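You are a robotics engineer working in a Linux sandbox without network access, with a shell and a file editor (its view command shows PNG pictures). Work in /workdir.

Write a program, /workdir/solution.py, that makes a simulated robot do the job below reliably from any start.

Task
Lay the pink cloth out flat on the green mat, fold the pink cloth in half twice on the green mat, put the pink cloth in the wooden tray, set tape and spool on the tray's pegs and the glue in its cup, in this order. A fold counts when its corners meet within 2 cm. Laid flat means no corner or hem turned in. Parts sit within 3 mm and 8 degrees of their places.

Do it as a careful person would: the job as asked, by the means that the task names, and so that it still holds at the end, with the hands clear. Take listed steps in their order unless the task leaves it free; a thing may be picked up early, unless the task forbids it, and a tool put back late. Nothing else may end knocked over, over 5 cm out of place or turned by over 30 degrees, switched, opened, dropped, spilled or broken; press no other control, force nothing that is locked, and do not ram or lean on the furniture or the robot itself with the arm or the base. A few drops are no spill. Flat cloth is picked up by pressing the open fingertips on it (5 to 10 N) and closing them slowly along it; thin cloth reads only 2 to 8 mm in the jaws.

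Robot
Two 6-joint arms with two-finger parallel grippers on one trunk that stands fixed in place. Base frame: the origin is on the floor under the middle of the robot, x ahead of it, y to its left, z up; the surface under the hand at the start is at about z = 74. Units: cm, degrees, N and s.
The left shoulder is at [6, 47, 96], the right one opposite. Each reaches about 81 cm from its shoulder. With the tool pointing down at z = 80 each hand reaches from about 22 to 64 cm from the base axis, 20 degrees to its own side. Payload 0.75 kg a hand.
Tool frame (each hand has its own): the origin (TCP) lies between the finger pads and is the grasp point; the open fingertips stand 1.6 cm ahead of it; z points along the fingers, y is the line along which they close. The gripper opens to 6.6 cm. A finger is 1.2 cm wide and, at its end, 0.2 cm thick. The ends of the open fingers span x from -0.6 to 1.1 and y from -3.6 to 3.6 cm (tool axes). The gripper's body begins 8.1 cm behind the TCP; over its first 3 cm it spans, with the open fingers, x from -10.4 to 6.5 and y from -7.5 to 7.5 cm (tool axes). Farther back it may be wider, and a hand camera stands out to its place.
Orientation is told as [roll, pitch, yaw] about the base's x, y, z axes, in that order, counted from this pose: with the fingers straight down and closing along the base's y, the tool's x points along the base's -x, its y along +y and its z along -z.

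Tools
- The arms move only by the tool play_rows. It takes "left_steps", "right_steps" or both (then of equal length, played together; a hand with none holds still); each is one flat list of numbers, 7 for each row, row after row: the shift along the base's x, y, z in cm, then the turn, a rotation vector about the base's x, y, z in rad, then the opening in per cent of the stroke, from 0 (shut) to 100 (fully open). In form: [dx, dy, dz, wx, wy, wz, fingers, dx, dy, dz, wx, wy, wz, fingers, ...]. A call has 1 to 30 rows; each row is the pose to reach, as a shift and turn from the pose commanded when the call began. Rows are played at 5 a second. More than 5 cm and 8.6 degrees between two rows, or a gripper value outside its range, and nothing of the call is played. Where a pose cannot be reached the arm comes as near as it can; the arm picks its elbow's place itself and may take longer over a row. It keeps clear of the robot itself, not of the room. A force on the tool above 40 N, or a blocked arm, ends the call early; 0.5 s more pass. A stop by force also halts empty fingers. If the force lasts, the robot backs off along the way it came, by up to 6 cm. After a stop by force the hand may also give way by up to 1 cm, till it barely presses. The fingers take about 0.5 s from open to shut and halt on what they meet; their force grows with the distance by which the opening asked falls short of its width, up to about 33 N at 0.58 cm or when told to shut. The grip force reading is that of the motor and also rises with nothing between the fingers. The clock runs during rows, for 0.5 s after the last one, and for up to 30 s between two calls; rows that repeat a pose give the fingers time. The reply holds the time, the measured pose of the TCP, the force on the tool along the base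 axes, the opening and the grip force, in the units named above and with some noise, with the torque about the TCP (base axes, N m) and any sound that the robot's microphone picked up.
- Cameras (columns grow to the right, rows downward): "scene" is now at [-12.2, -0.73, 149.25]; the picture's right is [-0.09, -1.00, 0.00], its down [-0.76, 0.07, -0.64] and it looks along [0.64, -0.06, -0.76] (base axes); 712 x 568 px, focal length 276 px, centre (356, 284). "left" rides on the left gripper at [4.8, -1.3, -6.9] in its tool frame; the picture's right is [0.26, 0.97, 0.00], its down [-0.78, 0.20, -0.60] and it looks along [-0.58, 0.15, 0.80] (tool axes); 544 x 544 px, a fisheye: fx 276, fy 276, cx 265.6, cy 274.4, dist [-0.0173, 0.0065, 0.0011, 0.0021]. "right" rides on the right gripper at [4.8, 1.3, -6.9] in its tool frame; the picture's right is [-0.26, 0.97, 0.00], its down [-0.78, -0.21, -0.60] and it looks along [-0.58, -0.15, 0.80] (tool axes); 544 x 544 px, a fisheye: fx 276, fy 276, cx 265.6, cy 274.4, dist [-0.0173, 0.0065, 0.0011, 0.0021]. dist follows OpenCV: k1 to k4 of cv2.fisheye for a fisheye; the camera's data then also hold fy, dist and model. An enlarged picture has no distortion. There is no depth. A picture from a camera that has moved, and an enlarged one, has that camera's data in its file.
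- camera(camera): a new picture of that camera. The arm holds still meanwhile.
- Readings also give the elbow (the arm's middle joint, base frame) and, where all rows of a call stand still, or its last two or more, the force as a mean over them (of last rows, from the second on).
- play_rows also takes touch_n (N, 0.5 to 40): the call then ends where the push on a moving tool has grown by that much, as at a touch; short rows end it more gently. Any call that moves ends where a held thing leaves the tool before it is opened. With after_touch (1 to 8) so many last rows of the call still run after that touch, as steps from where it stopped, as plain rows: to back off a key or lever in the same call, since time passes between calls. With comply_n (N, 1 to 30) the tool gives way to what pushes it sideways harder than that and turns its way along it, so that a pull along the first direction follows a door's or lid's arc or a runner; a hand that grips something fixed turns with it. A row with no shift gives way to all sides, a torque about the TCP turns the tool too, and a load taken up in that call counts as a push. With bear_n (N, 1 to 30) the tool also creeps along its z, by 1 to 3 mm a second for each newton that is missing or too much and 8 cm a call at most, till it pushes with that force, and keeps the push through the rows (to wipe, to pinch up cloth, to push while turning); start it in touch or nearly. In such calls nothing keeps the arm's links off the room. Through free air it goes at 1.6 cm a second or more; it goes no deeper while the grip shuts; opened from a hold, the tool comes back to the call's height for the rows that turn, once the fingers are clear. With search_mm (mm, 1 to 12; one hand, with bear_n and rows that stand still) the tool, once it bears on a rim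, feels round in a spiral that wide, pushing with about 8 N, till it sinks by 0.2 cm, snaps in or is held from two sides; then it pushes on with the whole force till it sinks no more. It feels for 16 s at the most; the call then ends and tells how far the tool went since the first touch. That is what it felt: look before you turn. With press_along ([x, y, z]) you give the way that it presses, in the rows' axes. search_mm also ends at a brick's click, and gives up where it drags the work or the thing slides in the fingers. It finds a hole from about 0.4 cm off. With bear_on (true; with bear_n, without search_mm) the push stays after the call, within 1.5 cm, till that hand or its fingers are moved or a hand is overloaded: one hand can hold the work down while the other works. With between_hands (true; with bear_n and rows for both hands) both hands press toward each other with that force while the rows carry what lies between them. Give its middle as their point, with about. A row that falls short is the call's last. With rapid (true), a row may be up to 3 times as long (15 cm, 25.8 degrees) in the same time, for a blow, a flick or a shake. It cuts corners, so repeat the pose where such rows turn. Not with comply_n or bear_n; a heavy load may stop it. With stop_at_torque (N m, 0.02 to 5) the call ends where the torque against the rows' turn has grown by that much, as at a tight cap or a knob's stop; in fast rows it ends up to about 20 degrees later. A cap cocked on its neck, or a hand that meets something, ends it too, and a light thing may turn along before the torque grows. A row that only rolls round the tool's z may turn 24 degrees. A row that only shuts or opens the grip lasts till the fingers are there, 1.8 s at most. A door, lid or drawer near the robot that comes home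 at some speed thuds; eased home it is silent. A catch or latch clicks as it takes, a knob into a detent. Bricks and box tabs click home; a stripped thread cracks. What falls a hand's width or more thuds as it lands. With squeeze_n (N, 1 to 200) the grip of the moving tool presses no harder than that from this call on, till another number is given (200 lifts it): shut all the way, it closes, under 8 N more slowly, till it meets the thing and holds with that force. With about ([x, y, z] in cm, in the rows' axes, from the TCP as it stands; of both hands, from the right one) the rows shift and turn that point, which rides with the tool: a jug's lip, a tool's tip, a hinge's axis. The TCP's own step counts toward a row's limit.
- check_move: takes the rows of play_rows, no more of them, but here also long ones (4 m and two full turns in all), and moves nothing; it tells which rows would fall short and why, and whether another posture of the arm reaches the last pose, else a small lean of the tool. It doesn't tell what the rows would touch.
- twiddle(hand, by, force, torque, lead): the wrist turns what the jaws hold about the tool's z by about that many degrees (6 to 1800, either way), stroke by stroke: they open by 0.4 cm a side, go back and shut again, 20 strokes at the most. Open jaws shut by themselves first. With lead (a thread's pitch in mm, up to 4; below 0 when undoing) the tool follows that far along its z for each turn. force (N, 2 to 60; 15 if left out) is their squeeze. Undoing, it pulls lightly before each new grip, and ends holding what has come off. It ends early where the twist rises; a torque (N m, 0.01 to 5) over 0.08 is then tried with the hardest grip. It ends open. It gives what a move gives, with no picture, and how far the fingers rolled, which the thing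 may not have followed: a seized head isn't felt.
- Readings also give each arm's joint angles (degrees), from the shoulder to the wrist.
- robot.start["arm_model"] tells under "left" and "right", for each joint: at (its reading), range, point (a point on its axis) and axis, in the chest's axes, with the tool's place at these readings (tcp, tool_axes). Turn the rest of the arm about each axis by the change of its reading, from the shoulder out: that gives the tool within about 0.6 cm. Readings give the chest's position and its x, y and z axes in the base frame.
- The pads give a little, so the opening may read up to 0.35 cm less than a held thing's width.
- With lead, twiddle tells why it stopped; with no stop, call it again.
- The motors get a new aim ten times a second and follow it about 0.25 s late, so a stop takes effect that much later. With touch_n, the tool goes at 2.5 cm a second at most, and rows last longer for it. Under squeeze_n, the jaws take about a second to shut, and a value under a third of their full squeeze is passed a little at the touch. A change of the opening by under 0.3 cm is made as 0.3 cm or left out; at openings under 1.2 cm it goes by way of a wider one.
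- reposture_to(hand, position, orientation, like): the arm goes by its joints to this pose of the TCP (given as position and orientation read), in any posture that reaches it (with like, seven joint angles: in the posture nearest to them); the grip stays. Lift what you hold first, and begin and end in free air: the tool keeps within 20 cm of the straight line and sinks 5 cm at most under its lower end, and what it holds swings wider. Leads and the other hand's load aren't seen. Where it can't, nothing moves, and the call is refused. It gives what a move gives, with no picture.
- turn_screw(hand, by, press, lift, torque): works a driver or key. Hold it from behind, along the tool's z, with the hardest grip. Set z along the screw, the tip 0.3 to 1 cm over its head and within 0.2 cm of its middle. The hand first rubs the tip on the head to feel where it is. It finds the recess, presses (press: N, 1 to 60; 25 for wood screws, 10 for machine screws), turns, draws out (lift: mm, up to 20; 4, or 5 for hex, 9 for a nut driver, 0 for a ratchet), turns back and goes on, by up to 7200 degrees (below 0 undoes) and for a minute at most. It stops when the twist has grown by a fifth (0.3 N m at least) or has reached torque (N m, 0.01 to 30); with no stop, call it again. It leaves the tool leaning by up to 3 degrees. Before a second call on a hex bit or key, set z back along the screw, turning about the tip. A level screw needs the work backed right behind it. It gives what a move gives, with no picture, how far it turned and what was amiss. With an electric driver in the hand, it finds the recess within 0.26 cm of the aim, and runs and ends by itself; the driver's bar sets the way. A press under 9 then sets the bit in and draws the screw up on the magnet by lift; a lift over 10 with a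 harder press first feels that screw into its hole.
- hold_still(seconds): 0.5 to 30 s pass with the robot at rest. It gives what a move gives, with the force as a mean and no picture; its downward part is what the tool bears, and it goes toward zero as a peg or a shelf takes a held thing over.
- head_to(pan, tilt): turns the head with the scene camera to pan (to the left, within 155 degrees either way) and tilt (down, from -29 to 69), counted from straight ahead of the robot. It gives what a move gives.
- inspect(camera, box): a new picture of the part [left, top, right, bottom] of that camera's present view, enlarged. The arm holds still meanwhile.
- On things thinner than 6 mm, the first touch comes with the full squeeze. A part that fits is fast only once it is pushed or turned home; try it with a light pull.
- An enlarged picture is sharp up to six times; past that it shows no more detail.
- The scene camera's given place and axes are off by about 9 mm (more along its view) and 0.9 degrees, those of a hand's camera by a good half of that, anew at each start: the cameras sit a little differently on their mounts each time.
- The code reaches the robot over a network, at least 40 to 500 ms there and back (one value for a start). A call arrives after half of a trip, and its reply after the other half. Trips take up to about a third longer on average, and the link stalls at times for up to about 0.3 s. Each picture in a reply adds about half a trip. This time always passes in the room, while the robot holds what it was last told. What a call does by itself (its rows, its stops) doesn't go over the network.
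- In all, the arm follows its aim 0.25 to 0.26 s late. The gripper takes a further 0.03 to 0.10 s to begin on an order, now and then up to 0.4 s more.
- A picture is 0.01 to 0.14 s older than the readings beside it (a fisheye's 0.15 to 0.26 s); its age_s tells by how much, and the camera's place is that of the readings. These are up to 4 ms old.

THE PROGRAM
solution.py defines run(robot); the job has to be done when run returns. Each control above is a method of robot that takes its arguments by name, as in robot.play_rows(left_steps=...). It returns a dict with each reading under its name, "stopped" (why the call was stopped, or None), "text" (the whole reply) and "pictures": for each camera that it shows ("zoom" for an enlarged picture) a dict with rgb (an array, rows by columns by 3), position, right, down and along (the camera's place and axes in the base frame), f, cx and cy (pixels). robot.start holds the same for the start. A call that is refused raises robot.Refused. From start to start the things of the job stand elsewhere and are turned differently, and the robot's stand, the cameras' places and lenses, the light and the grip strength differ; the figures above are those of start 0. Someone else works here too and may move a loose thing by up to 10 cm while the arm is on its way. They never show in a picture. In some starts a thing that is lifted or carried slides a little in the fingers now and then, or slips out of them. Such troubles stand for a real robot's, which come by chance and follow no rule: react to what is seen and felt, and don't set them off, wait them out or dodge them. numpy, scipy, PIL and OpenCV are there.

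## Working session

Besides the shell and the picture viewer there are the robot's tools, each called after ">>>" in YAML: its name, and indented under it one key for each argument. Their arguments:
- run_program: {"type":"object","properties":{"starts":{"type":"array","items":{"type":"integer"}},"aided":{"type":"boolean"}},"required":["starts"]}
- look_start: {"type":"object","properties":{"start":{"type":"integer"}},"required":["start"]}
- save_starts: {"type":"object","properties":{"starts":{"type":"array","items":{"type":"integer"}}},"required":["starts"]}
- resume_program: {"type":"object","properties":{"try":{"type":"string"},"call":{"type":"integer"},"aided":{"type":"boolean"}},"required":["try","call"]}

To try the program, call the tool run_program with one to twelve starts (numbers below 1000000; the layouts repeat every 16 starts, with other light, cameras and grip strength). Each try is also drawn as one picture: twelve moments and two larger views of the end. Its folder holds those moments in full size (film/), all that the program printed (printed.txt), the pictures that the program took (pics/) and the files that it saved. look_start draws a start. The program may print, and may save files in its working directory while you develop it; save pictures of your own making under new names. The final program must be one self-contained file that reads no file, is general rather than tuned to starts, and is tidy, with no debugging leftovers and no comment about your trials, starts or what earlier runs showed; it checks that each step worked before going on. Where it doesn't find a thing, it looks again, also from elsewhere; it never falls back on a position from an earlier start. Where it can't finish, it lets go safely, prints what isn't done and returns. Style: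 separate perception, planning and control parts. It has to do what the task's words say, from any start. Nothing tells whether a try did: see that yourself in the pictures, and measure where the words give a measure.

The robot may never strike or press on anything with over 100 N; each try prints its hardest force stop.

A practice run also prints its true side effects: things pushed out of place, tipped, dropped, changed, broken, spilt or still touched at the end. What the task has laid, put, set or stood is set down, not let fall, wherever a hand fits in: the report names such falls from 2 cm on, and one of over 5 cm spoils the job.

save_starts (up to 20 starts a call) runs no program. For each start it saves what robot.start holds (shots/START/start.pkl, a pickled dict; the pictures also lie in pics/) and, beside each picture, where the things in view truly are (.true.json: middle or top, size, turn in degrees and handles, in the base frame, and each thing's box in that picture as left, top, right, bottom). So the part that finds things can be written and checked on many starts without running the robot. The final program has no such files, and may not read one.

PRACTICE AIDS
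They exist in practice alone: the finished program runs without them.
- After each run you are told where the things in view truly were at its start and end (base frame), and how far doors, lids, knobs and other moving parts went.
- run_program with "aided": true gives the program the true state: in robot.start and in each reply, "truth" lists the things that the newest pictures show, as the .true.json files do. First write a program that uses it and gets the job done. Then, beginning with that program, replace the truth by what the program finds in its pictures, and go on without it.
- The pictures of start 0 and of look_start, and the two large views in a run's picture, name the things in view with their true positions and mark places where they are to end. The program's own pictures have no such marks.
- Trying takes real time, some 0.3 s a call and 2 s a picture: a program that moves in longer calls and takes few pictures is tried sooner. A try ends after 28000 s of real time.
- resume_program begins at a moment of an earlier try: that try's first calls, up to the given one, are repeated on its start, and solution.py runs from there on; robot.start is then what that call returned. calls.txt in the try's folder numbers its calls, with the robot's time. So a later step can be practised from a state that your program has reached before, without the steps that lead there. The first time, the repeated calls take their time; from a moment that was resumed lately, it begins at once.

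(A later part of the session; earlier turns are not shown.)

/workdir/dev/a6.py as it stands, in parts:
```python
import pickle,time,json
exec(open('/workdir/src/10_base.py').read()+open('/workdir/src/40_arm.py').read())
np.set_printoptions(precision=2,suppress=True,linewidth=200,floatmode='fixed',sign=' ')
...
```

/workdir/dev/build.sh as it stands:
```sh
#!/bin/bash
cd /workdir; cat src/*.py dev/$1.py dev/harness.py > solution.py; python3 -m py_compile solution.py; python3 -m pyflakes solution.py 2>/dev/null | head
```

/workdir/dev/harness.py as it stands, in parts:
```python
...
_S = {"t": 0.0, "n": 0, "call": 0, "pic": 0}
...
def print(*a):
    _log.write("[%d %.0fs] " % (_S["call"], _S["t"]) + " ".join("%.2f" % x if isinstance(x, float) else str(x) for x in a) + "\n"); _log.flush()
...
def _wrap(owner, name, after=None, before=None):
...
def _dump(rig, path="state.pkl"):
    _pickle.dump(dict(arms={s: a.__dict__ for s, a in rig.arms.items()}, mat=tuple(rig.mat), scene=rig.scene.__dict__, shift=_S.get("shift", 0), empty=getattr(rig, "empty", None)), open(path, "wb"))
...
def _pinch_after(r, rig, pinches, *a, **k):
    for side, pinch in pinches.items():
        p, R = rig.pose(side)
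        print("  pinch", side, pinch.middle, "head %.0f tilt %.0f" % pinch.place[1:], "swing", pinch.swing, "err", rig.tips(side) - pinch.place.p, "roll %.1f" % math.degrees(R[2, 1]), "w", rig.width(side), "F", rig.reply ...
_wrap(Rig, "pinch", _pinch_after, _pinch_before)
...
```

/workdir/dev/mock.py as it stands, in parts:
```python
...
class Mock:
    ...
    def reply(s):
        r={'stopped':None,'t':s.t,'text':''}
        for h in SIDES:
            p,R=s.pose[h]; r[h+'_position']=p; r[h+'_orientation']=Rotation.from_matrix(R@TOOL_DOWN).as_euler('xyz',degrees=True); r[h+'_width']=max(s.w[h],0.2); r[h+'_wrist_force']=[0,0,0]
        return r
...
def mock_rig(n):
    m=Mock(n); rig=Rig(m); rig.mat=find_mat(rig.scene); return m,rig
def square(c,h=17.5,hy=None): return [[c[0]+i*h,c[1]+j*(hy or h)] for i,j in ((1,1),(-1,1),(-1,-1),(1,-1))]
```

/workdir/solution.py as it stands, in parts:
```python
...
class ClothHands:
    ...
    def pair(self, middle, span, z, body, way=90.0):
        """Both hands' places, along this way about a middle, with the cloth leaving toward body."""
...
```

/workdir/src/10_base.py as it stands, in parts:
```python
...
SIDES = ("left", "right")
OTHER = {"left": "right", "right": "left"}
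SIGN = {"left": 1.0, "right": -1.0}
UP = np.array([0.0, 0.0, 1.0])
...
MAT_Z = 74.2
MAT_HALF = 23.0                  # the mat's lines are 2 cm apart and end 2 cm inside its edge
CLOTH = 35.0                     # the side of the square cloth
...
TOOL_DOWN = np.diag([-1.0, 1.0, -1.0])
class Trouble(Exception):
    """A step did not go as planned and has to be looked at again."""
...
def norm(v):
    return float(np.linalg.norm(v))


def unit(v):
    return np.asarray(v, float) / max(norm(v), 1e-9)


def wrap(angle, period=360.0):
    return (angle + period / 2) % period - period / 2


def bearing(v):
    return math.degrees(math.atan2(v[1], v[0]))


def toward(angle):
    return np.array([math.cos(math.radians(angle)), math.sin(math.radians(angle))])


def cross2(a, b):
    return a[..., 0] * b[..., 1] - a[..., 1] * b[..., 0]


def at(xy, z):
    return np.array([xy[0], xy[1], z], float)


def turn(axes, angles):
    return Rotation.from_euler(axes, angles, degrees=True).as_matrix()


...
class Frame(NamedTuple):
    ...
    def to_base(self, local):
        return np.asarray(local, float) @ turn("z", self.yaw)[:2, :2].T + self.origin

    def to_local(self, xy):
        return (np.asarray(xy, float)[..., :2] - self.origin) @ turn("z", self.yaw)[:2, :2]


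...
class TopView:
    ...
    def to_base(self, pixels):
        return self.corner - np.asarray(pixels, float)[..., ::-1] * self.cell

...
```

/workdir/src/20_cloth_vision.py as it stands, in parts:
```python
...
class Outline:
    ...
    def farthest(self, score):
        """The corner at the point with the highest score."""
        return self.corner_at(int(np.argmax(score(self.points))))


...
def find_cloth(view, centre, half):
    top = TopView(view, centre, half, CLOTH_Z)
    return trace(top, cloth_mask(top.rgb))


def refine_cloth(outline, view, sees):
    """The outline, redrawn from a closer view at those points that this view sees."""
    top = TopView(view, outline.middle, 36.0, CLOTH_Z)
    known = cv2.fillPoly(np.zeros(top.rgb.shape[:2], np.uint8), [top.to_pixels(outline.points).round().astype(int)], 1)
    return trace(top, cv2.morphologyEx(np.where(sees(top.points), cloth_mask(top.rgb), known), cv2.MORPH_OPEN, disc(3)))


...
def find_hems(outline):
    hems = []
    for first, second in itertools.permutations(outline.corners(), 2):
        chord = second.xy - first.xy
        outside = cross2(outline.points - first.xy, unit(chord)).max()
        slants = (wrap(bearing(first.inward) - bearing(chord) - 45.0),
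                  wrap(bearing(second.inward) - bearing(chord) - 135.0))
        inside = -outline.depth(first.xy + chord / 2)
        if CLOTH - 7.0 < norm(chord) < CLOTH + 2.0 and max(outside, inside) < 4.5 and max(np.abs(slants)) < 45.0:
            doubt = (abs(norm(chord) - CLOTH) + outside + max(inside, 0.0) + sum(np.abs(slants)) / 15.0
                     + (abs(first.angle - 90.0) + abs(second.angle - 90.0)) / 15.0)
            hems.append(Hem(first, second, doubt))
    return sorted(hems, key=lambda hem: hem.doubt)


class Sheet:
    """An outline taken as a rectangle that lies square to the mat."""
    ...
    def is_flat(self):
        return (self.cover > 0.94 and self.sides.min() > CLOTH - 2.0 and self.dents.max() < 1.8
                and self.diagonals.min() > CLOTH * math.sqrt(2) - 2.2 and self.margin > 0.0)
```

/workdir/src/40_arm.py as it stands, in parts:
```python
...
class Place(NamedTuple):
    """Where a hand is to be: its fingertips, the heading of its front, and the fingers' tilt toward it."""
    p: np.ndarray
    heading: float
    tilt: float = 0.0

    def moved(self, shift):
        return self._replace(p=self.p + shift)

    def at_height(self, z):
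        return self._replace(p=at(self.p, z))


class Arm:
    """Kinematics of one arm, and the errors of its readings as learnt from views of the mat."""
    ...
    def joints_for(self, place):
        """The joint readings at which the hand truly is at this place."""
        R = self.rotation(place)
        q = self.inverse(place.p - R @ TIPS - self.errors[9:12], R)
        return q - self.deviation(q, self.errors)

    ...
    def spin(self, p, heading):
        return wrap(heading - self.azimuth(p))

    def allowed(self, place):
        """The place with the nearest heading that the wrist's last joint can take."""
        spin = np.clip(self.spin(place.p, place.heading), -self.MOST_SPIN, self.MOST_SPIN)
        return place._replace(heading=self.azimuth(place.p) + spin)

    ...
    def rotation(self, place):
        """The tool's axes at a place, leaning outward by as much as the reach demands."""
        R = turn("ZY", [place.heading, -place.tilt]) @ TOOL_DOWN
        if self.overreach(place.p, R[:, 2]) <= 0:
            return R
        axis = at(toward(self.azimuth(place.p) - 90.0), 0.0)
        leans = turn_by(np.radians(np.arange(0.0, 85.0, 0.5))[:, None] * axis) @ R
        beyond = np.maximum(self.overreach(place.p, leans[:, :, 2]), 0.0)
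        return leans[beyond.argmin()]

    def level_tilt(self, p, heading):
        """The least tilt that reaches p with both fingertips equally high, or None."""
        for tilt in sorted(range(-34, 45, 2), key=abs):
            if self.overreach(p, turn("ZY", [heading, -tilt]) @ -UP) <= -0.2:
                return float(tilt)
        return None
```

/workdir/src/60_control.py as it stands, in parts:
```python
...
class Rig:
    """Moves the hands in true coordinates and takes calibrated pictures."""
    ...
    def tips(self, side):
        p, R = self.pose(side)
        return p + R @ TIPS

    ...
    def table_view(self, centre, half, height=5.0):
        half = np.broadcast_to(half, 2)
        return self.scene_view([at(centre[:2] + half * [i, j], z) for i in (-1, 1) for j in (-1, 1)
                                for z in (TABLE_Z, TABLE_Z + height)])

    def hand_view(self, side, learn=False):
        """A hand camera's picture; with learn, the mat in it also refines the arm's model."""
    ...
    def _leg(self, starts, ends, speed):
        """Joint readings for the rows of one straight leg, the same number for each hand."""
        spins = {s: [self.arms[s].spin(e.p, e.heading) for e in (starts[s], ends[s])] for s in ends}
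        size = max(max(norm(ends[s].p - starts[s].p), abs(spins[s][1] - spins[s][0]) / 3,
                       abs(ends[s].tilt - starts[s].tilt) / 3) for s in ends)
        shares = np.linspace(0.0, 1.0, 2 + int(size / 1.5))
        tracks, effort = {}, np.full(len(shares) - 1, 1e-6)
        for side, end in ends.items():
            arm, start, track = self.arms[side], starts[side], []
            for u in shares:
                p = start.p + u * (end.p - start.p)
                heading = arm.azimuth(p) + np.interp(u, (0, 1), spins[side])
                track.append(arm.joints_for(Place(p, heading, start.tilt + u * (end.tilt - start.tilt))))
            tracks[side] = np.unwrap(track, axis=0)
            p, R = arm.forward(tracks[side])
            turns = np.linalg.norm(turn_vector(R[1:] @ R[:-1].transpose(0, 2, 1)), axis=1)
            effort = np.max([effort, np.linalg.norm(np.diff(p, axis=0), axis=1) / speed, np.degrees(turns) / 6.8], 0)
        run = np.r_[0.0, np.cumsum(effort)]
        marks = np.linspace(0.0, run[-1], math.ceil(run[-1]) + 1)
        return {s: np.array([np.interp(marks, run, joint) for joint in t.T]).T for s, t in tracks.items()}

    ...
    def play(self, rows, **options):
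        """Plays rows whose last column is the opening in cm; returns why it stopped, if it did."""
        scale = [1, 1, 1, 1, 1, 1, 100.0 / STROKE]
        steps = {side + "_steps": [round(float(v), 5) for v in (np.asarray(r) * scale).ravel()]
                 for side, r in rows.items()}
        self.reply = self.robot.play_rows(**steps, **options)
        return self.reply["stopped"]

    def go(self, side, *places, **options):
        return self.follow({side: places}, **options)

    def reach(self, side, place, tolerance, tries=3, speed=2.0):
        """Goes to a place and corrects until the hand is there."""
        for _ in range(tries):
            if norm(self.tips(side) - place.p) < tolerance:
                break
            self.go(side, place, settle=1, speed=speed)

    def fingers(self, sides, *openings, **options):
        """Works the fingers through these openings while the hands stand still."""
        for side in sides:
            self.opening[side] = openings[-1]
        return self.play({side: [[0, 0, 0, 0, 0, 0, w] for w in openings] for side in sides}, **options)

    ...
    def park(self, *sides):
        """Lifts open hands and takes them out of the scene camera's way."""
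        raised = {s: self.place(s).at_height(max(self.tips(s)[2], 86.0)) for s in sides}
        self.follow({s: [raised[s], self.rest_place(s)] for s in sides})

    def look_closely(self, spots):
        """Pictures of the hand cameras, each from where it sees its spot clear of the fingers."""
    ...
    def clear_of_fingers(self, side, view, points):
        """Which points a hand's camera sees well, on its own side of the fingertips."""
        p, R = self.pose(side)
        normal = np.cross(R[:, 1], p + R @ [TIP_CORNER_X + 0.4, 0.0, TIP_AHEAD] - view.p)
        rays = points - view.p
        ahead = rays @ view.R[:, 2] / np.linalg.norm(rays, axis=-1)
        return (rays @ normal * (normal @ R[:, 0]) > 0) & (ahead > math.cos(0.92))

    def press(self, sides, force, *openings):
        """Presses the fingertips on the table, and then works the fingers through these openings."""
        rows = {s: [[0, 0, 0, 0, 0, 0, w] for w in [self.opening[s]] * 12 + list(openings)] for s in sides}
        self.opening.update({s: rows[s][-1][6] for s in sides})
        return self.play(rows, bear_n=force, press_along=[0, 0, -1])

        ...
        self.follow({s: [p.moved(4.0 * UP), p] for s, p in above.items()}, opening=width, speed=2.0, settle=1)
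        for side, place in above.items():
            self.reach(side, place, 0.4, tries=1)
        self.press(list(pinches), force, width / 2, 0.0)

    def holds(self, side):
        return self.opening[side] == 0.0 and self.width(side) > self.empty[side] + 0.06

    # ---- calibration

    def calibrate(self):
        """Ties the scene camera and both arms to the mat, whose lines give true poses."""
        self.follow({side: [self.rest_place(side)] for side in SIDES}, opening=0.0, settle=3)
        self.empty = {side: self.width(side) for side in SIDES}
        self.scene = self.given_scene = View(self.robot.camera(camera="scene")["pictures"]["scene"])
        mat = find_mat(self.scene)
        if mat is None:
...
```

```bash
cd /workdir && cp -r src old/src_v2 && python3 - <<'E'
import re
def sub(path, old, new):
    s=open(path).read(); assert s.count(old)==1,(path,old,s.count(old)); open(path,'w').write(s.replace(old,new))
# vision
sub('src/20_cloth_vision.py',"if CLOTH - 7.0 < norm(chord) < CLOTH + 2.0 and","if CLOTH - 11.0 < norm(chord) < CLOTH + 2.5 and")
sub('src/20_cloth_vision.py',"""        return (self.cover > 0.94 and self.sides.min() > CLOTH - 2.0 and self.dents.max() < 1.8
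                and self.diagonals.min() > CLOTH * math.sqrt(2) - 2.2 and self.margin > 0.0)""",
"""        return (self.cover > 0.93 and self.sides.min() > CLOTH - 2.5 and self.dents.max() < 1.8
                and self.diagonals.min() > CLOTH * math.sqrt(2) - 2.8 and self.margin > 0.0)""")
# arm
sub('src/40_arm.py','''    """Where a hand is to be: its fingertips, the heading of its front, and the fingers' tilt toward it."""
    p: np.ndarray
    heading: float
    tilt: float = 0.0
''','''    """Where a hand is to be: its fingertips, its front's heading, and the fingers' tilt to the front and left."""
    p: np.ndarray
    heading: float
    tilt: float = 0.0
    roll: float = 0.0
''')
sub('src/40_arm.py','R = turn("ZY", [place.heading, -place.tilt]) @ TOOL_DOWN','R = turn("ZYX", [place.heading, -place.tilt, place.roll]) @ TOOL_DOWN')
sub('src/60_control.py',"abs(ends[s].tilt - starts[s].tilt) / 3) for s in ends)","norm(np.subtract(ends[s][2:], starts[s][2:])) / 3) for s in ends)")
sub('src/60_control.py',"track.append(arm.joints_for(Place(p, heading, start.tilt + u * (end.tilt - start.tilt))))",
"lean = start[2:] + u * np.subtract(end[2:], start[2:])\n                track.append(arm.joints_for(Place(p, heading, *lean)))")
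s=open('src/60_control.py').read()
a=s.index("    def press(self, sides"); b=s.index("    # ---- calibration")
s=s[:a]+'''    def press(self, slides, force, opening):
        """Presses the fingertips on the table; then the hands slide along it while the fingers go to this opening."""
        rows = {}
        for side, slide in slides.items():
            steps = 2 if max(map(norm, slides.values())) < 0.1 else 7
            shares = np.r_[np.zeros(12), np.linspace(0.0, 1.0, steps + 1)[1:], np.ones(2 if steps > 2 else 0)]
            widths = self.opening[side] + shares * (opening - self.opening[side])
            rows[side] = np.c_[np.outer(shares, slide), np.zeros((len(shares), 4)), widths]
            self.opening[side] = opening
        return self.play(rows, bear_n=force, press_along=[0, 0, -1])

    def pinch(self, pinches, force=6.0):
        """Presses the open fingertips on the cloth and shuts them along it."""
        above = {}
        for side, pinch in pinches.items():
            radial = pinch.middle - self.arms[side].shoulder[:2]
            drift = unit(radial) * np.interp(norm(radial), (30.0, 48.0), (0.0, 0.55))
            above[side] = pinch.place.moved(at(-drift, 0.6))
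        self.follow({s: [p.moved(4.0 * UP), p] for s, p in above.items()}, speed=2.0, settle=1,
                    opening=max(pinch.width for pinch in pinches.values()))
        for side, place in above.items():
            self.reach(side, place, 0.4, tries=1)
        self.press({side: pinch.slide for side, pinch in pinches.items()}, force, 0.0)

    def holds(self, side):
        return self.opening[side] == 0.0 and self.width(side) > self.empty[side] + 0.105

'''+s[b:]
open('src/60_control.py','w').write(s)
E
cat > src/50_plan.py <<'E'


# ======================================================================== planning

PINCH_WIDTH = 6.0
ALONG_HEMS = (0, 20, -20, 45, -45, 180, 135, -135, 90, -90)
ACROSS_EDGE = (90, -90, 70, -70, 110, -110)


class Pinch(NamedTuple):
    """Fingertips pressed on the cloth round a point; the hand slides along while they shut.

    swing is the hand's heading less the direction in which the cloth leaves it.
    """
    place: Place
    middle: np.ndarray
    width: float
    swing: float
    slide: np.ndarray = np.zeros(2)

    def contacts(self):
        across = toward(self.place.heading + 90.0) * self.width / 2
        return np.array([self.middle + across, self.middle - across])


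def pinch_at(arm, middle, heading, swing=0.0, width=PINCH_WIDTH):
    """The pinch whose fingertips' lowest edge is at this point, or None if it is out of reach."""
    tilt = arm.level_tilt(at(middle, MAT_Z + 3.0), heading)
    if tilt is None or abs(arm.spin(middle, heading)) > Arm.MOST_SPIN:
        return None
    edge = turn("ZY", [heading, -tilt]) @ TOOL_DOWN @ [0.55 * np.clip(tilt / 6.0, -1.0, 1.0), 0.0, 0.0]
    return Pinch(Place(at(middle, MAT_Z) - edge, heading, tilt), middle, width, swing)


def plan_pinch(arm, corner, swings=ALONG_HEMS):
    """The best pinch next to a corner, or None.

    The fingers close across the corner's bisector with both tips on the cloth, or along it
    with the outer tip just off the cloth.
    """
    half_angle = math.radians(np.clip(corner.angle, 70.0, 140.0) / 2)
    options = []
    for rank, swing in enumerate(swings):
        across = abs(math.cos(math.radians(swing))) * PINCH_WIDTH / 2
        along = abs(math.sin(math.radians(swing))) * PINCH_WIDTH / 2
        inset = -0.6 if swings is ACROSS_EDGE else across / math.tan(half_angle) + 0.85 / math.sin(half_angle)
        pinch = pinch_at(arm, corner.xy + corner.inward * (along + inset), bearing(corner.inward) + swing, swing)
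        if pinch:
            options.append((6.0 * rank + abs(pinch.place.tilt), rank, pinch))
    return min(options)[2] if options else None


def heap_corners(outline):
    """Corners of a heap; sharp ones that stand out come first."""
    return sorted(outline.corners(150.0), key=lambda c: max(c.angle, 55.0) - 3.0 * norm(c.xy - outline.middle))


def shoulders(outline, grip, sign):
    """Where the folds that run from a held corner meet the far hems; first that on the trail's side of this sign."""
    points = outline.points - grip
    length = np.linalg.norm(points, axis=1)
    aside = sign * cross2(unit(points[length.argmax()]), points)
    usable = (length > 24.0) & (length < CLOTH + 1.0)
    return [outline.farthest(lambda _: np.where(usable, way * aside + 0.15 * length, -99.0)) for way in (1, -1)]


def trailing_corners(outline, grip, other):
    """Corners of a cloth laid down from two hands; those next to the first hand's corner come first."""
    along = unit(other - grip)
    depth = np.abs(cross2(along, outline.points - grip))

    def rank(corner):
        offset = corner.xy - grip
        return (-abs(cross2(along, offset)) + 0.35 * (offset @ along) + max(corner.angle - 100.0, 0.0) / 15.0
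                + 2.0 * max(norm(offset) - CLOTH - 1.0, 0.0))

    corners = [c for c in outline.corners(155.0) if norm(c.xy - grip) > 19.0
               and abs(cross2(along, c.xy - grip)) > 0.6 * depth.max()]
    return sorted(corners, key=rank)


def share_hems(outline, arms):
    """For each hem within reach, which hand takes which end; clear hems and near ones come first."""
    shares = []
    for hem in find_hems(outline) if outline.area > 0.42 * CLOTH ** 2 else ():
        way = bearing(hem.second.xy - hem.first.xy)
        ends = dict(zip(SIDES, (hem.first, hem.second) if way < 0 else (hem.second, hem.first)))
        if abs(abs(way) - 90.0) < 60.0 and all(plan_pinch(arms[side], end) for side, end in ends.items()):
            shares.append((hem.doubt + (2.5 if way > 0 else 0.0), ends))
    return [ends for _, ends in sorted(shares, key=lambda share: share[0])]


def spread_middle(mat):
    """Where on the mat the open cloth is best within both arms' reach."""
    room = MAT_HALF - CLOTH / 2 - 2.0
    return mat.to_base(np.clip(mat.to_local([42.5, 0.0]), -room, room))
E
cat > src/70_spread.py <<'E'


# ======================================================================== the job: cloth

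class ClothHands:
    """Finds the cloth, pinches it up and lets go of it."""

    def __init__(self, rig):
        self.rig = rig
        self.grips = {}

    def holding(self):
        return [side for side in self.grips if self.rig.holds(side)]

    def look(self):
        for half in ((27.0, 48.0), (40.0, 75.0)):
            outline = find_cloth(self.rig.table_view(np.array([47.0, 12.0]), half), (47.0, 5.0), 60.0)
            if outline is not None:
                return outline
            self.rig.park(*[side for side in SIDES if side not in self.holding()])
        raise Trouble("the cloth is not in view")

    def release(self, *sides, park=True):
        for side in sides:
            self.grips.pop(side, None)
        if sides:
            self.rig.fingers(sides, PINCH_WIDTH)
            if park:
                self.rig.park(*sides)

    def put_down(self):
        """Lowers whatever the hands still hold, and lets go of it."""
        rig, held = self.rig, self.holding()
        if held:
            rig.follow({side: [rig.place(side).at_height(MAT_Z + 4.0)] for side in held}, may_stop=True)
        self.release(*SIDES)

    def confirm(self, outline, corners, pinches):
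        """The corners as the hands' own cameras see them; a corner that is not there is left out."""
        rig, found = self.rig, {}
        views = rig.look_closely({s: pinches[s].place._replace(p=at(c.xy + c.inward, MAT_Z))
                                  for s, c in corners.items()})
        for side, corner in corners.items():
            close = refine_cloth(outline, views[side], lambda p: rig.clear_of_fingers(side, views[side], p))
            if close is None:
                continue
            options = close.corners(160.0)
            if corner.angle > 125.0:
                options.append(close.farthest(lambda p: -np.linalg.norm(p - corner.xy, axis=1)))
            options = [c for c in options if norm(c.xy - corner.xy) < 4.0 and c.inward @ corner.inward > 0.6]
            if options:
                found[side] = min(options, key=lambda c: norm(c.xy - corner.xy) + c.angle / 20.0)
        return found

    def take(self, outline, corners, plan):
        """Pinches up these corners, one a hand, as plan(side, corner) says; tells whether all are held."""
        rig = self.rig
        pinches = {side: plan(side, corner) for side, corner in corners.items()}
        if not all(pinches.values()):
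            return False
        found = self.confirm(outline, corners, pinches)
        if len(found) < len(corners):
            return False
        pinches = {side: plan(side, found[side]) or pinches[side] for side in corners}
        rig.pinch(pinches)
        rig.follow({side: [rig.place(side).moved(2.5 * UP)] for side in pinches}, speed=1.5, may_stop=True)
        self.grips.update(pinches)
        return all(rig.holds(side) for side in pinches)


class Pair:
    """Two grips on the cloth, which move like the ends of one bar so that the cloth is never twisted."""

    def __init__(self, rig, outline):
        self.rig = rig
        left, right = (rig.tips(side)[:2] for side in SIDES)
        self.middle, self.way, self.span = (left + right) / 2, bearing(left - right), norm(left - right)
        self.headings = {side: rig.aim[side].heading - self.way for side in SIDES}
        self.trails_ahead = cross2(left - right, outline.points.mean(0) - right) < 0

    def places(self, middle, z, way=None):
        way = 90.0 + self.rig.mat.yaw if way is None else way
        return {side: self.rig.arms[side].allowed(
            Place(at(middle + SIGN[side] * toward(way) * self.span / 2, z), self.headings[side] + way))
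            for side in SIDES}

    def follow(self, *steps, **options):
        self.rig.follow({side: [step[side] for step in steps] for side in SIDES}, **options)

    def hang(self, middle, z):
        """Lifts the cloth clear of the table and turns the bar square to the mat."""
        turning = wrap(90.0 + self.rig.mat.yaw - self.way)
        steps = [self.places(self.middle + u * (middle - self.middle), np.interp(u, (0, 1), (MAT_Z + 12.0, z)),
                             self.way + u * turning) for u in (0.35, 0.7, 1.0)]
        self.follow({side: self.rig.place(side).moved(7.0 * UP) for side in SIDES}, *steps, settle=1)

    def stretch(self, most):
        """Draws the hands apart until the cloth between them is taut, or this long."""
        rig = self.rig
        for side in 3 * SIDES:
            before = self.span
            if before > most - 1.0:
                break
            rig.fingers([side], *[0.0] * 10, bear_n=2.0, press_along=[0, SIGN[side], 0])
            self.span = norm(rig.tips("left") - rig.tips("right"))
            if self.span - before < 1.2:
                self.span -= 0.8
                break
        self.span = min(self.span, most)

    def lay(self, start, top, end):
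        """Lowers the hanging cloth along a slope, so that it trails behind the hands."""
        back = unit(start - end)
        self.follow(self.places(start, top), settle=4)
        low = self.places(end, MAT_Z + 1.0)
        for side, place in low.items():
            low[side] = place._replace(tilt=self.rig.arms[side].level_tilt(place.p + 2.0 * UP, place.heading) or 0.0)
        self.follow(self.places(end + 7.0 * back, MAT_Z + 4.0),
                    {side: place.moved(at(3.0 * back, 0.5)) for side, place in low.items()}, low, speed=2.5)


class Spreader(ClothHands):
    """Opens the cloth out by hanging it from corners and laying it down as a trail."""
    HANG_Z = MAT_Z + CLOTH + 3.0
    HEM_SPAN = 26.0              # between two hands that have each gathered a corner

    def __init__(self, rig):
        super().__init__(rig)
        self.misses = 0
        self.trails = 0
        self.cover = 0.0         # before the last lay from a hem

    def run(self):
        self.rig.park(*SIDES)
        for _ in range(40):
            try:
                held = self.holding()
                if len(held) == 1:
                    self.open_from_corner(held[0])
                elif held:
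                    self.put_down()
                elif self.lies_flat_or_work_on():
                    return
            except Trouble as trouble:
                print("spreading:", trouble)
                if len(self.holding()) == 1:
                    self.release(OTHER[self.holding()[0]])
                else:
                    self.put_down()
        raise Trouble("the cloth does not lie flat")

    def take_one_of(self, side, outline, corners, styles):
        """Tries the corner and the style whose turn it is; after a miss the hand is taken away."""
        arm = self.rig.arms[side]
        options = [(c, s) for c in corners for s in styles if plan_pinch(arm, c, s)]
        if options:
            corner, swings = options[self.misses % len(options)]
            if self.take(outline, {side: corner}, lambda _, c: plan_pinch(arm, c, swings)):
                self.misses = 0
                return True
        self.misses += 1
        self.release(side)
        return False

    def lies_flat_or_work_on(self):
        rig, outline = self.rig, self.look()
        sheet = Sheet(outline, rig.mat)
        if sheet.is_flat():
            return True
        hems = share_hems(outline, rig.arms)
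        if hems and self.misses < 3 and (sheet.cover > self.cover + 0.04 or sheet.cover > 0.8):
            self.lay_from_hem(outline, hems[self.misses // 2 % len(hems)], sheet.cover)
        else:
            self.cover, self.trails = 0.0, 0
            corners = heap_corners(outline)
            side = "left" if corners[0].xy[1] > 0 else "right"
            self.take_one_of(side, outline, corners, [ALONG_HEMS])
        return False

    def trail(self, side):
        """Hangs the cloth from one hand and lays it down behind that hand."""
        rig, sign = self.rig, SIGN[side]
        top, low = np.array([27.0, -sign * 13.0, 121.0]), np.array([62.0, sign * 20.0, MAT_Z + 3.0])
        heading = bearing(top - low) + self.grips[side].swing
        top, low = (rig.arms[side].allowed(Place(p, heading)) for p in (top, low))
        rig.go(side, rig.place(side).at_height(max(rig.tips(side)[2], 100.0)), top, settle=3)
        rig.go(side, low.moved(at(3.0 * unit((top.p - low.p)[:2]), 0.5)), low, speed=3.0)
        self.trails += 1

    def open_from_corner(self, keeper):
        """From one grip: a short trail passes its tip to the other hand, a long one leads to a whole hem."""
        rig, picker = self.rig, OTHER[keeper]
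        self.trail(keeper)
        outline, grip = self.look(), rig.tips(keeper)[:2]
        tip = outline.farthest(lambda p: np.linalg.norm(p - grip, axis=1))
        if outline.depth(grip) < -12.0:
            self.release(keeper)
        elif norm(tip.xy - grip) < (CLOTH + 2.5, CLOTH - 1.0, CLOTH - 5.0)[min(self.trails, 3) - 1]:
            self.release(keeper)
            self.take_one_of(picker, outline, [tip], [ALONG_HEMS, ACROSS_EDGE])
        else:
            outline = self.join(picker, outline, lambda o: shoulders(o, grip, SIGN[keeper]), [ACROSS_EDGE])
            self.lay_from_side(keeper, Pair(rig, outline))

    def join(self, picker, outline, find, styles):
        """The free hand takes one of the corners that find picks; returns the outline it was taken from."""
        self.misses = 0
        while not self.take_one_of(picker, outline, find(outline), styles):
            if self.misses > 2:
                self.release(*SIDES)
                raise Trouble("the second hand found no hold")
            outline = self.look()
        return outline

    def lay_from_side(self, keeper, pair):
        """Lays the cloth from a corner and a point on a far hem, which bares the corner next to the held one."""
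        rig, picker = self.rig, OTHER[keeper]
        if pair.trails_ahead:
            return self.lay_flat(pair)
        y = 1.5 + SIGN[keeper] * (14.5 - pair.span / 2)
        pair.hang(np.array([30.0, y]), self.HANG_Z)
        pair.lay(np.array([26.0, y]), self.HANG_Z, np.array([64.0, y]))
        outline, grip, other = self.look(), rig.tips(keeper)[:2], rig.tips(picker)[:2]
        if any(ends["left"].xy[0] + ends["right"].xy[0] < 2 * (grip[0] - 22.0) and outline.area > 0.6 * CLOTH ** 2
               for ends in share_hems(outline, rig.arms)):
            return self.release(*SIDES)
        self.release(picker, park=False)
        outline = self.join(picker, outline, lambda o: trailing_corners(o, grip, other), [ALONG_HEMS, ACROSS_EDGE])
        return self.lay_flat(Pair(rig, outline))

    def lay_from_hem(self, outline, ends, cover):
        rig = self.rig
        chord = ends["left"].xy - ends["right"].xy
        give = np.clip((norm(chord) - 30.0) / 2, 0.0, 2.0) * unit(chord)

        def plan(side, corner):
            pinch = plan_pinch(rig.arms[side], corner)
            return pinch and pinch._replace(slide=-SIGN[side] * give)

        if self.take(outline, ends, plan):
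            self.misses, self.cover = 0, cover
            self.lay_flat(Pair(rig, outline))
        else:
            self.misses += 1
            rig.follow({side: [rig.place(side).at_height(MAT_Z + 1.0)] for side in SIDES}, may_stop=True)
            self.release(*SIDES)

    def lay_flat(self, pair):
        """Lays the cloth from one whole hem onto its place, and strokes the gathered corners out."""
        rig = self.rig
        middle, trail = spread_middle(rig.mat), toward(rig.mat.yaw + (0.0 if pair.trails_ahead else 180.0))
        pair.hang(middle, self.HANG_Z)
        pair.stretch(self.HEM_SPAN)
        end = middle - trail * (CLOTH / 2 - 5.0)
        start = end + trail * 38.0
        pair.lay(np.array([max(start[0], 25.0), start[1]]), self.HANG_Z, end)
        rig.press({side: 2.4 * (SIGN[side] * toward(90.0 + rig.mat.yaw) - trail) for side in SIDES}, 3.0, PINCH_WIDTH)
        self.release(*SIDES)
E
cat > dev/r3.py <<'E'

def edge_pinch(arm, point, inward, width=6.0, off=0.6):
    """Across an edge; the inner finger stays where it is."""
    opts = []
    for rank, swing in enumerate(ACROSS_EDGE):
        c = toward(bearing(inward) + swing - np.sign(swing) * 90.0)
        inner = point + inward * (width * (c @ inward) - off)
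        p = pinch_at(arm, inner - c * width / 2, bearing(inward) + swing, swing, width)
        if p: opts.append((5.0 * rank + abs(p.place.tilt) + 0.2 * abs(arm.spin(point, p.place.heading)), rank, p._replace(slide=c * width / 2)))
    return min(opts)[2] if opts else None

def fold_path(w, targets, apex, roll=0.0, back=None, z=1.0):
    rig = w.rig; paths = {}
    for s, (xy, heading) in targets.items():
        a = rig.place(s); way = unit(a.p[:2] - xy)
        r = roll * np.sign(way @ toward(heading + 90)) if abs(way @ toward(heading + 90)) > .8 else 0.0
        t = roll * np.sign(way @ toward(heading)) if abs(way @ toward(heading)) > .8 else 0.0
        paths[s] = [Place(at(a.p[:2] + u * (xy - a.p[:2]), MAT_Z + z + h * apex), a.heading + u * wrap(heading - a.heading), a.tilt * (1 - u) + u * t, u * r) for u, h in ((0.15, 0.5), (0.4, 1.0), (0.6, 1.0), (0.85, 0.45), (1.0, 0.0))]
    rig.follow(paths, speed=2.0, settle=2)

def fold1(w, variant):
    rig = w.rig; o = w.look(); sh = Sheet(o, rig.mat); fl, nl, nr, fr = sh.corners
    far = {"left": fl, "right": fr}; near = {"left": nl, "right": nr}
    down = unit(nl.xy + nr.xy - fl.xy - fr.xy); left = unit(fl.xy - fr.xy)
    kind, width = variant[:2]
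    def plan(s, c):
        inn = -SIGN[s] * left
        if kind == "X": return edge_pinch(rig.arms[s], c.xy + inn * 1.8, down, width)
        if kind == "Y":
            for h in (0, 180):
                p = pinch_at(rig.arms[s], c.xy + down * 1.3 + inn * (0.7 + width / 2), bearing(-down) + h, 0, width)
                if p: return p._replace(slide=inn * width / 2)
    ok = w.take(o, far, plan); print("fold1", variant, ok)
    if not ok: w.put_down(); return
    t = {}
    for s in SIDES:
        g = w.grips[s]; inn = -SIGN[s] * left
        if kind == "X": t[s] = (near[s].xy + inn * 1.8 - down * (width - 0.6), bearing(down) + 90 * np.sign(g.swing))
        else: t[s] = (near[s].xy + inn * (0.7 + width) - down * 1.3, g.place.heading)
    fold_path(w, t, 10.0 if kind == "X" else 13.0, variant[2], z=1.0 + 2.0 * math.sin(math.radians(variant[2])) * (kind == "X"))
    w.look(); [_save("hv", rig.hand_view(s).rgb) for s in SIDES]
    if kind == "Y":
        rig.press({s: SIGN[s] * left * width / 2 for s in SIDES}, 2.0, width)
    else:
        rig.fingers(SIDES, 4.0)
        rig.follow({s: [rig.place(s).moved(at(down * 2.0, 0.3)), rig.place(s).moved(at(down * 5.0, 1.0))] for s in SIDES}, speed=1.0)
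    w.release(*SIDES); w.look()

def fold2(w, variant):
    rig = w.rig; o = w.look(); sh = Sheet(o, rig.mat); fl, nl, nr, fr = sh.corners
    left = unit(fl.xy + nl.xy - fr.xy - nr.xy); width = 6.0
    a, b = (fr.xy + nr.xy) / 2, (fl.xy + nl.xy) / 2
    p = edge_pinch(rig.arms["right"], a, left, width); rig.pinch({"right": p}); w.grips["right"] = p
    rig.go("right", rig.place("right").moved(2.5 * UP), speed=1.5); print("fold2 width", rig.width("right"))
    fold_path(w, {"right": (b - left * (width - 0.6), p.place.heading)}, 10.0, 0.0, z=1.5)
    w.look(); _save("hv", rig.hand_view("right").rgb)
    rig.fingers(["right"], 4.0)
    rig.go("right", rig.place("right").moved(at(left * 2.0, 0.3)), rig.place("right").moved(at(left * 5.0, 1.0)), speed=1.0)
    w.release("right"); w.look()

def run(robot):
    rig = Rig(robot); rig.calibrate(); w = Spreader(rig); w.run(); _dump(rig); print("FLAT")
    v = [("X", 6.0, 0), ("X", 5.2, 30), ("Y", 5.0, 20), ("X", 6.0, 30)][int(_START) // 2 % 4]
    fold1(w, v); fold2(w, v)
E
cat > dev/hooks.py <<'E'
_wrap(ClothHands, "take", lambda r, w, o, corners, *a, **k: print("  take", [(s, c.xy, round(c.angle)) for s, c in corners.items()], "->", r, [w.rig.width(s) for s in SIDES]))
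def _fingers_after(r, rig, sides, *o, **k):
    if "bear_n" in k: print("   pull", sides, "span %.1f" % norm(rig.tips("left") - rig.tips("right")), [rig.reply[s + "_wrist_force"] for s in SIDES], [rig.width(s) for s in SIDES])
_wrap(Rig, "fingers", _fingers_after)
for _n in ("open_from_corner", "lay_from_side", "lay_from_hem", "lay_flat"): _wrap(Spreader, _n, None, lambda w, *a, _n=_n: print(_n.upper(), [x if isinstance(x, str) else ("span %.1f way %.0f" % (x.span, x.way), x.trails_ahead) for x in a if isinstance(x, (str, Pair))], [w.rig.width(s) for s in SIDES]))
_wrap(Sheet, "is_flat", lambda r, s: print("  flat?", r, "cover %.3f" % s.cover, "sides", s.sides, "diag", s.diagonals, "dents", s.dents, "margin %.1f" % s.margin, "hems", [round(float(h.doubt), 1) for h in find_hems(s.outline)]))
def _time_limit(*a, **k):
    if _S["t"] > _S.get("limit", 340): raise SystemError("time")
for _n in ("open_from_corner", "lay_from_hem"): _wrap(Spreader, _n, None, _time_limit)
E
sed -i 's/"head %.0f tilt %.0f" % pinch.place\[1:\]/"head %.0f tilt %.0f" % pinch.place[1:3]/' dev/harness.py
cat > dev/m1.py <<'E'
exec(open('/workdir/dev/mock.py').read())
exec(open('/workdir/dev/r3.py').read())
def _save(*a): pass
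for n,v in ((0,("X",6.0,30)),(1,("Y",5.0,20)),(0,("Y",5.0,20))):
    m,rig=mock_rig(n); w=Spreader(rig); m.poly=[[36,39],[40,30],[38,22],[52,26],[58,35],[50,44]]; c=spread_middle(rig.mat)
    look=w.look; seq=[m.poly,[[62,20],[36,8],[38,-2],[31,-9],[46,-5]],[[63,14],[30,6],[44,-15],[63,-15]],square((46,0),16,17),square(c),square(c)]+[square(c-[8.75,0],8.75,17.5)]*5
    def f():
        m.poly=seq.pop(0); o=look(); print('look',round(o.area),round(m.t),[rig.tips(s) for s in SIDES],m.worst); m.worst={}; return o
    w.look=f; w.run(); print('done',m.t,spread_middle(rig.mat)); fold1(w,v); fold2(w,v)
E
python3 dev/m1.py
```

```text
look 304 3 [array([ 32.3 ,  43.42, 102.05]), array([ 32.6 , -43.24, 102.04])] {}
look 320 27 [array([62.26, 20.46, 76.99]), array([ 32.6 , -43.24, 102.04])] {}
look 696 50 [array([64.14, 16.48, 73.98]), array([ 64.1 , -13.77,  74.45])] {}
look 1110 86 [array([ 32.95,  43.64, 102.24]), array([ 32.89, -43.57, 102.34])] {}
look 1248 122 [array([ 32.95,  43.64, 102.24]), array([ 32.89, -43.57, 102.33])] {}
done 121.80000000000003 [46.6  -7.45]
look 1248 122 [array([ 32.95,  43.64, 102.24]), array([ 32.89, -43.57, 102.33])] {}
fold1 ('X', 6.0, 30) True
look 629 140 [array([34.53,  9.15, 75.14]), array([ 33.77, -23.63,  74.74])] {}
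look 629 148 [array([ 32.93,  43.02, 102.29]), array([ 32.84, -42.99, 102.33])] {}
look 629 148 [array([ 32.93,  43.02, 102.29]), array([ 32.84, -42.99, 102.33])] {}
fold2 width 0.2
look 629 165 [array([ 32.93,  43.02, 102.29]), array([36.95,  4.59, 74.  ])] {}
look 629 173 [array([ 32.93,  43.02, 102.29]), array([ 32.81, -43.67, 102.99])] {}
look 302 3 [array([ 32.32,  43.53, 102.05]), array([ 32.6 , -43.24, 102.04])] {}
look 318 28 [array([62.28, 20.41, 77.81]), array([ 32.6 , -43.24, 102.04])] {}
look 694 51 [array([63.9 , 16.47, 73.98]), array([ 64.31, -13.54,  74.45])] {}
look 1108 87 [array([ 32.91,  43.36, 102.3 ]), array([ 32.91, -43.55, 102.32])] {}
look 1246 123 [array([ 32.93,  43.58, 102.3 ]), array([ 32.92, -43.56, 102.32])] {}
done 122.6 [42.53 -1.64]
look 1246 123 [array([ 32.93,  43.58, 102.3 ]), array([ 32.92, -43.56, 102.32])] {}
fold1 ('Y', 5.0, 20) True
look 627 141 [array([25.78, 10.59, 74.04]), array([ 25.91, -13.78,  74.1 ])] {}
look 627 151 [array([ 33.21,  42.84, 102.56]), array([ 33.23, -42.82, 102.52])] {}
look 627 151 [array([ 33.21,  42.84, 102.56]), array([ 33.23, -42.82, 102.52])] {}
fold2 width 0.2
look 627 167 [array([ 33.21,  42.84, 102.56]), array([33.25, 10.42, 74.56])] {}
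look 627 176 [array([ 33.21,  42.84, 102.56]), array([ 32.84, -43.41, 102.06])] {}
look 304 3 [array([ 32.3 ,  43.42, 102.05]), array([ 32.6 , -43.24, 102.04])] {}
look 320 27 [array([62.26, 20.46, 76.99]), array([ 32.6 , -43.24, 102.04])] {}
look 696 50 [array([64.14, 16.48, 73.98]), array([ 64.1 , -13.77,  74.45])] {}
look 1110 86 [array([ 32.95,  43.64, 102.24]), array([ 32.89, -43.57, 102.34])] {}
look 1248 122 [array([ 32.95,  43.64, 102.24]), array([ 32.89, -43.57, 102.33])] {}
done 121.80000000000003 [46.6  -7.45]
look 1248 122 [array([ 32.95,  43.64, 102.24]), array([ 32.89, -43.57, 102.33])] {}
fold1 ('Y', 5.0, 20) True
look 629 141 [array([30.08,  5.22, 73.83]), array([ 29.92, -19.91,  74.13])] {}
look 629 150 [array([ 33.35,  42.88, 102.7 ]), array([ 33.34, -42.89, 102.48])] {}
look 629 150 [array([ 33.35,  42.88, 102.7 ]), array([ 33.34, -42.89, 102.48])] {}
fold2 width 0.2
look 629 167 [array([ 33.35,  42.88, 102.7 ]), array([36.98,  4.44, 74.  ])] {}
look 629 175 [array([ 33.35,  42.88, 102.7 ]), array([ 32.35, -43.51, 102.45])] {}
```

```bash
cd /workdir && dev/build.sh r3
```

```text
(no output)
```

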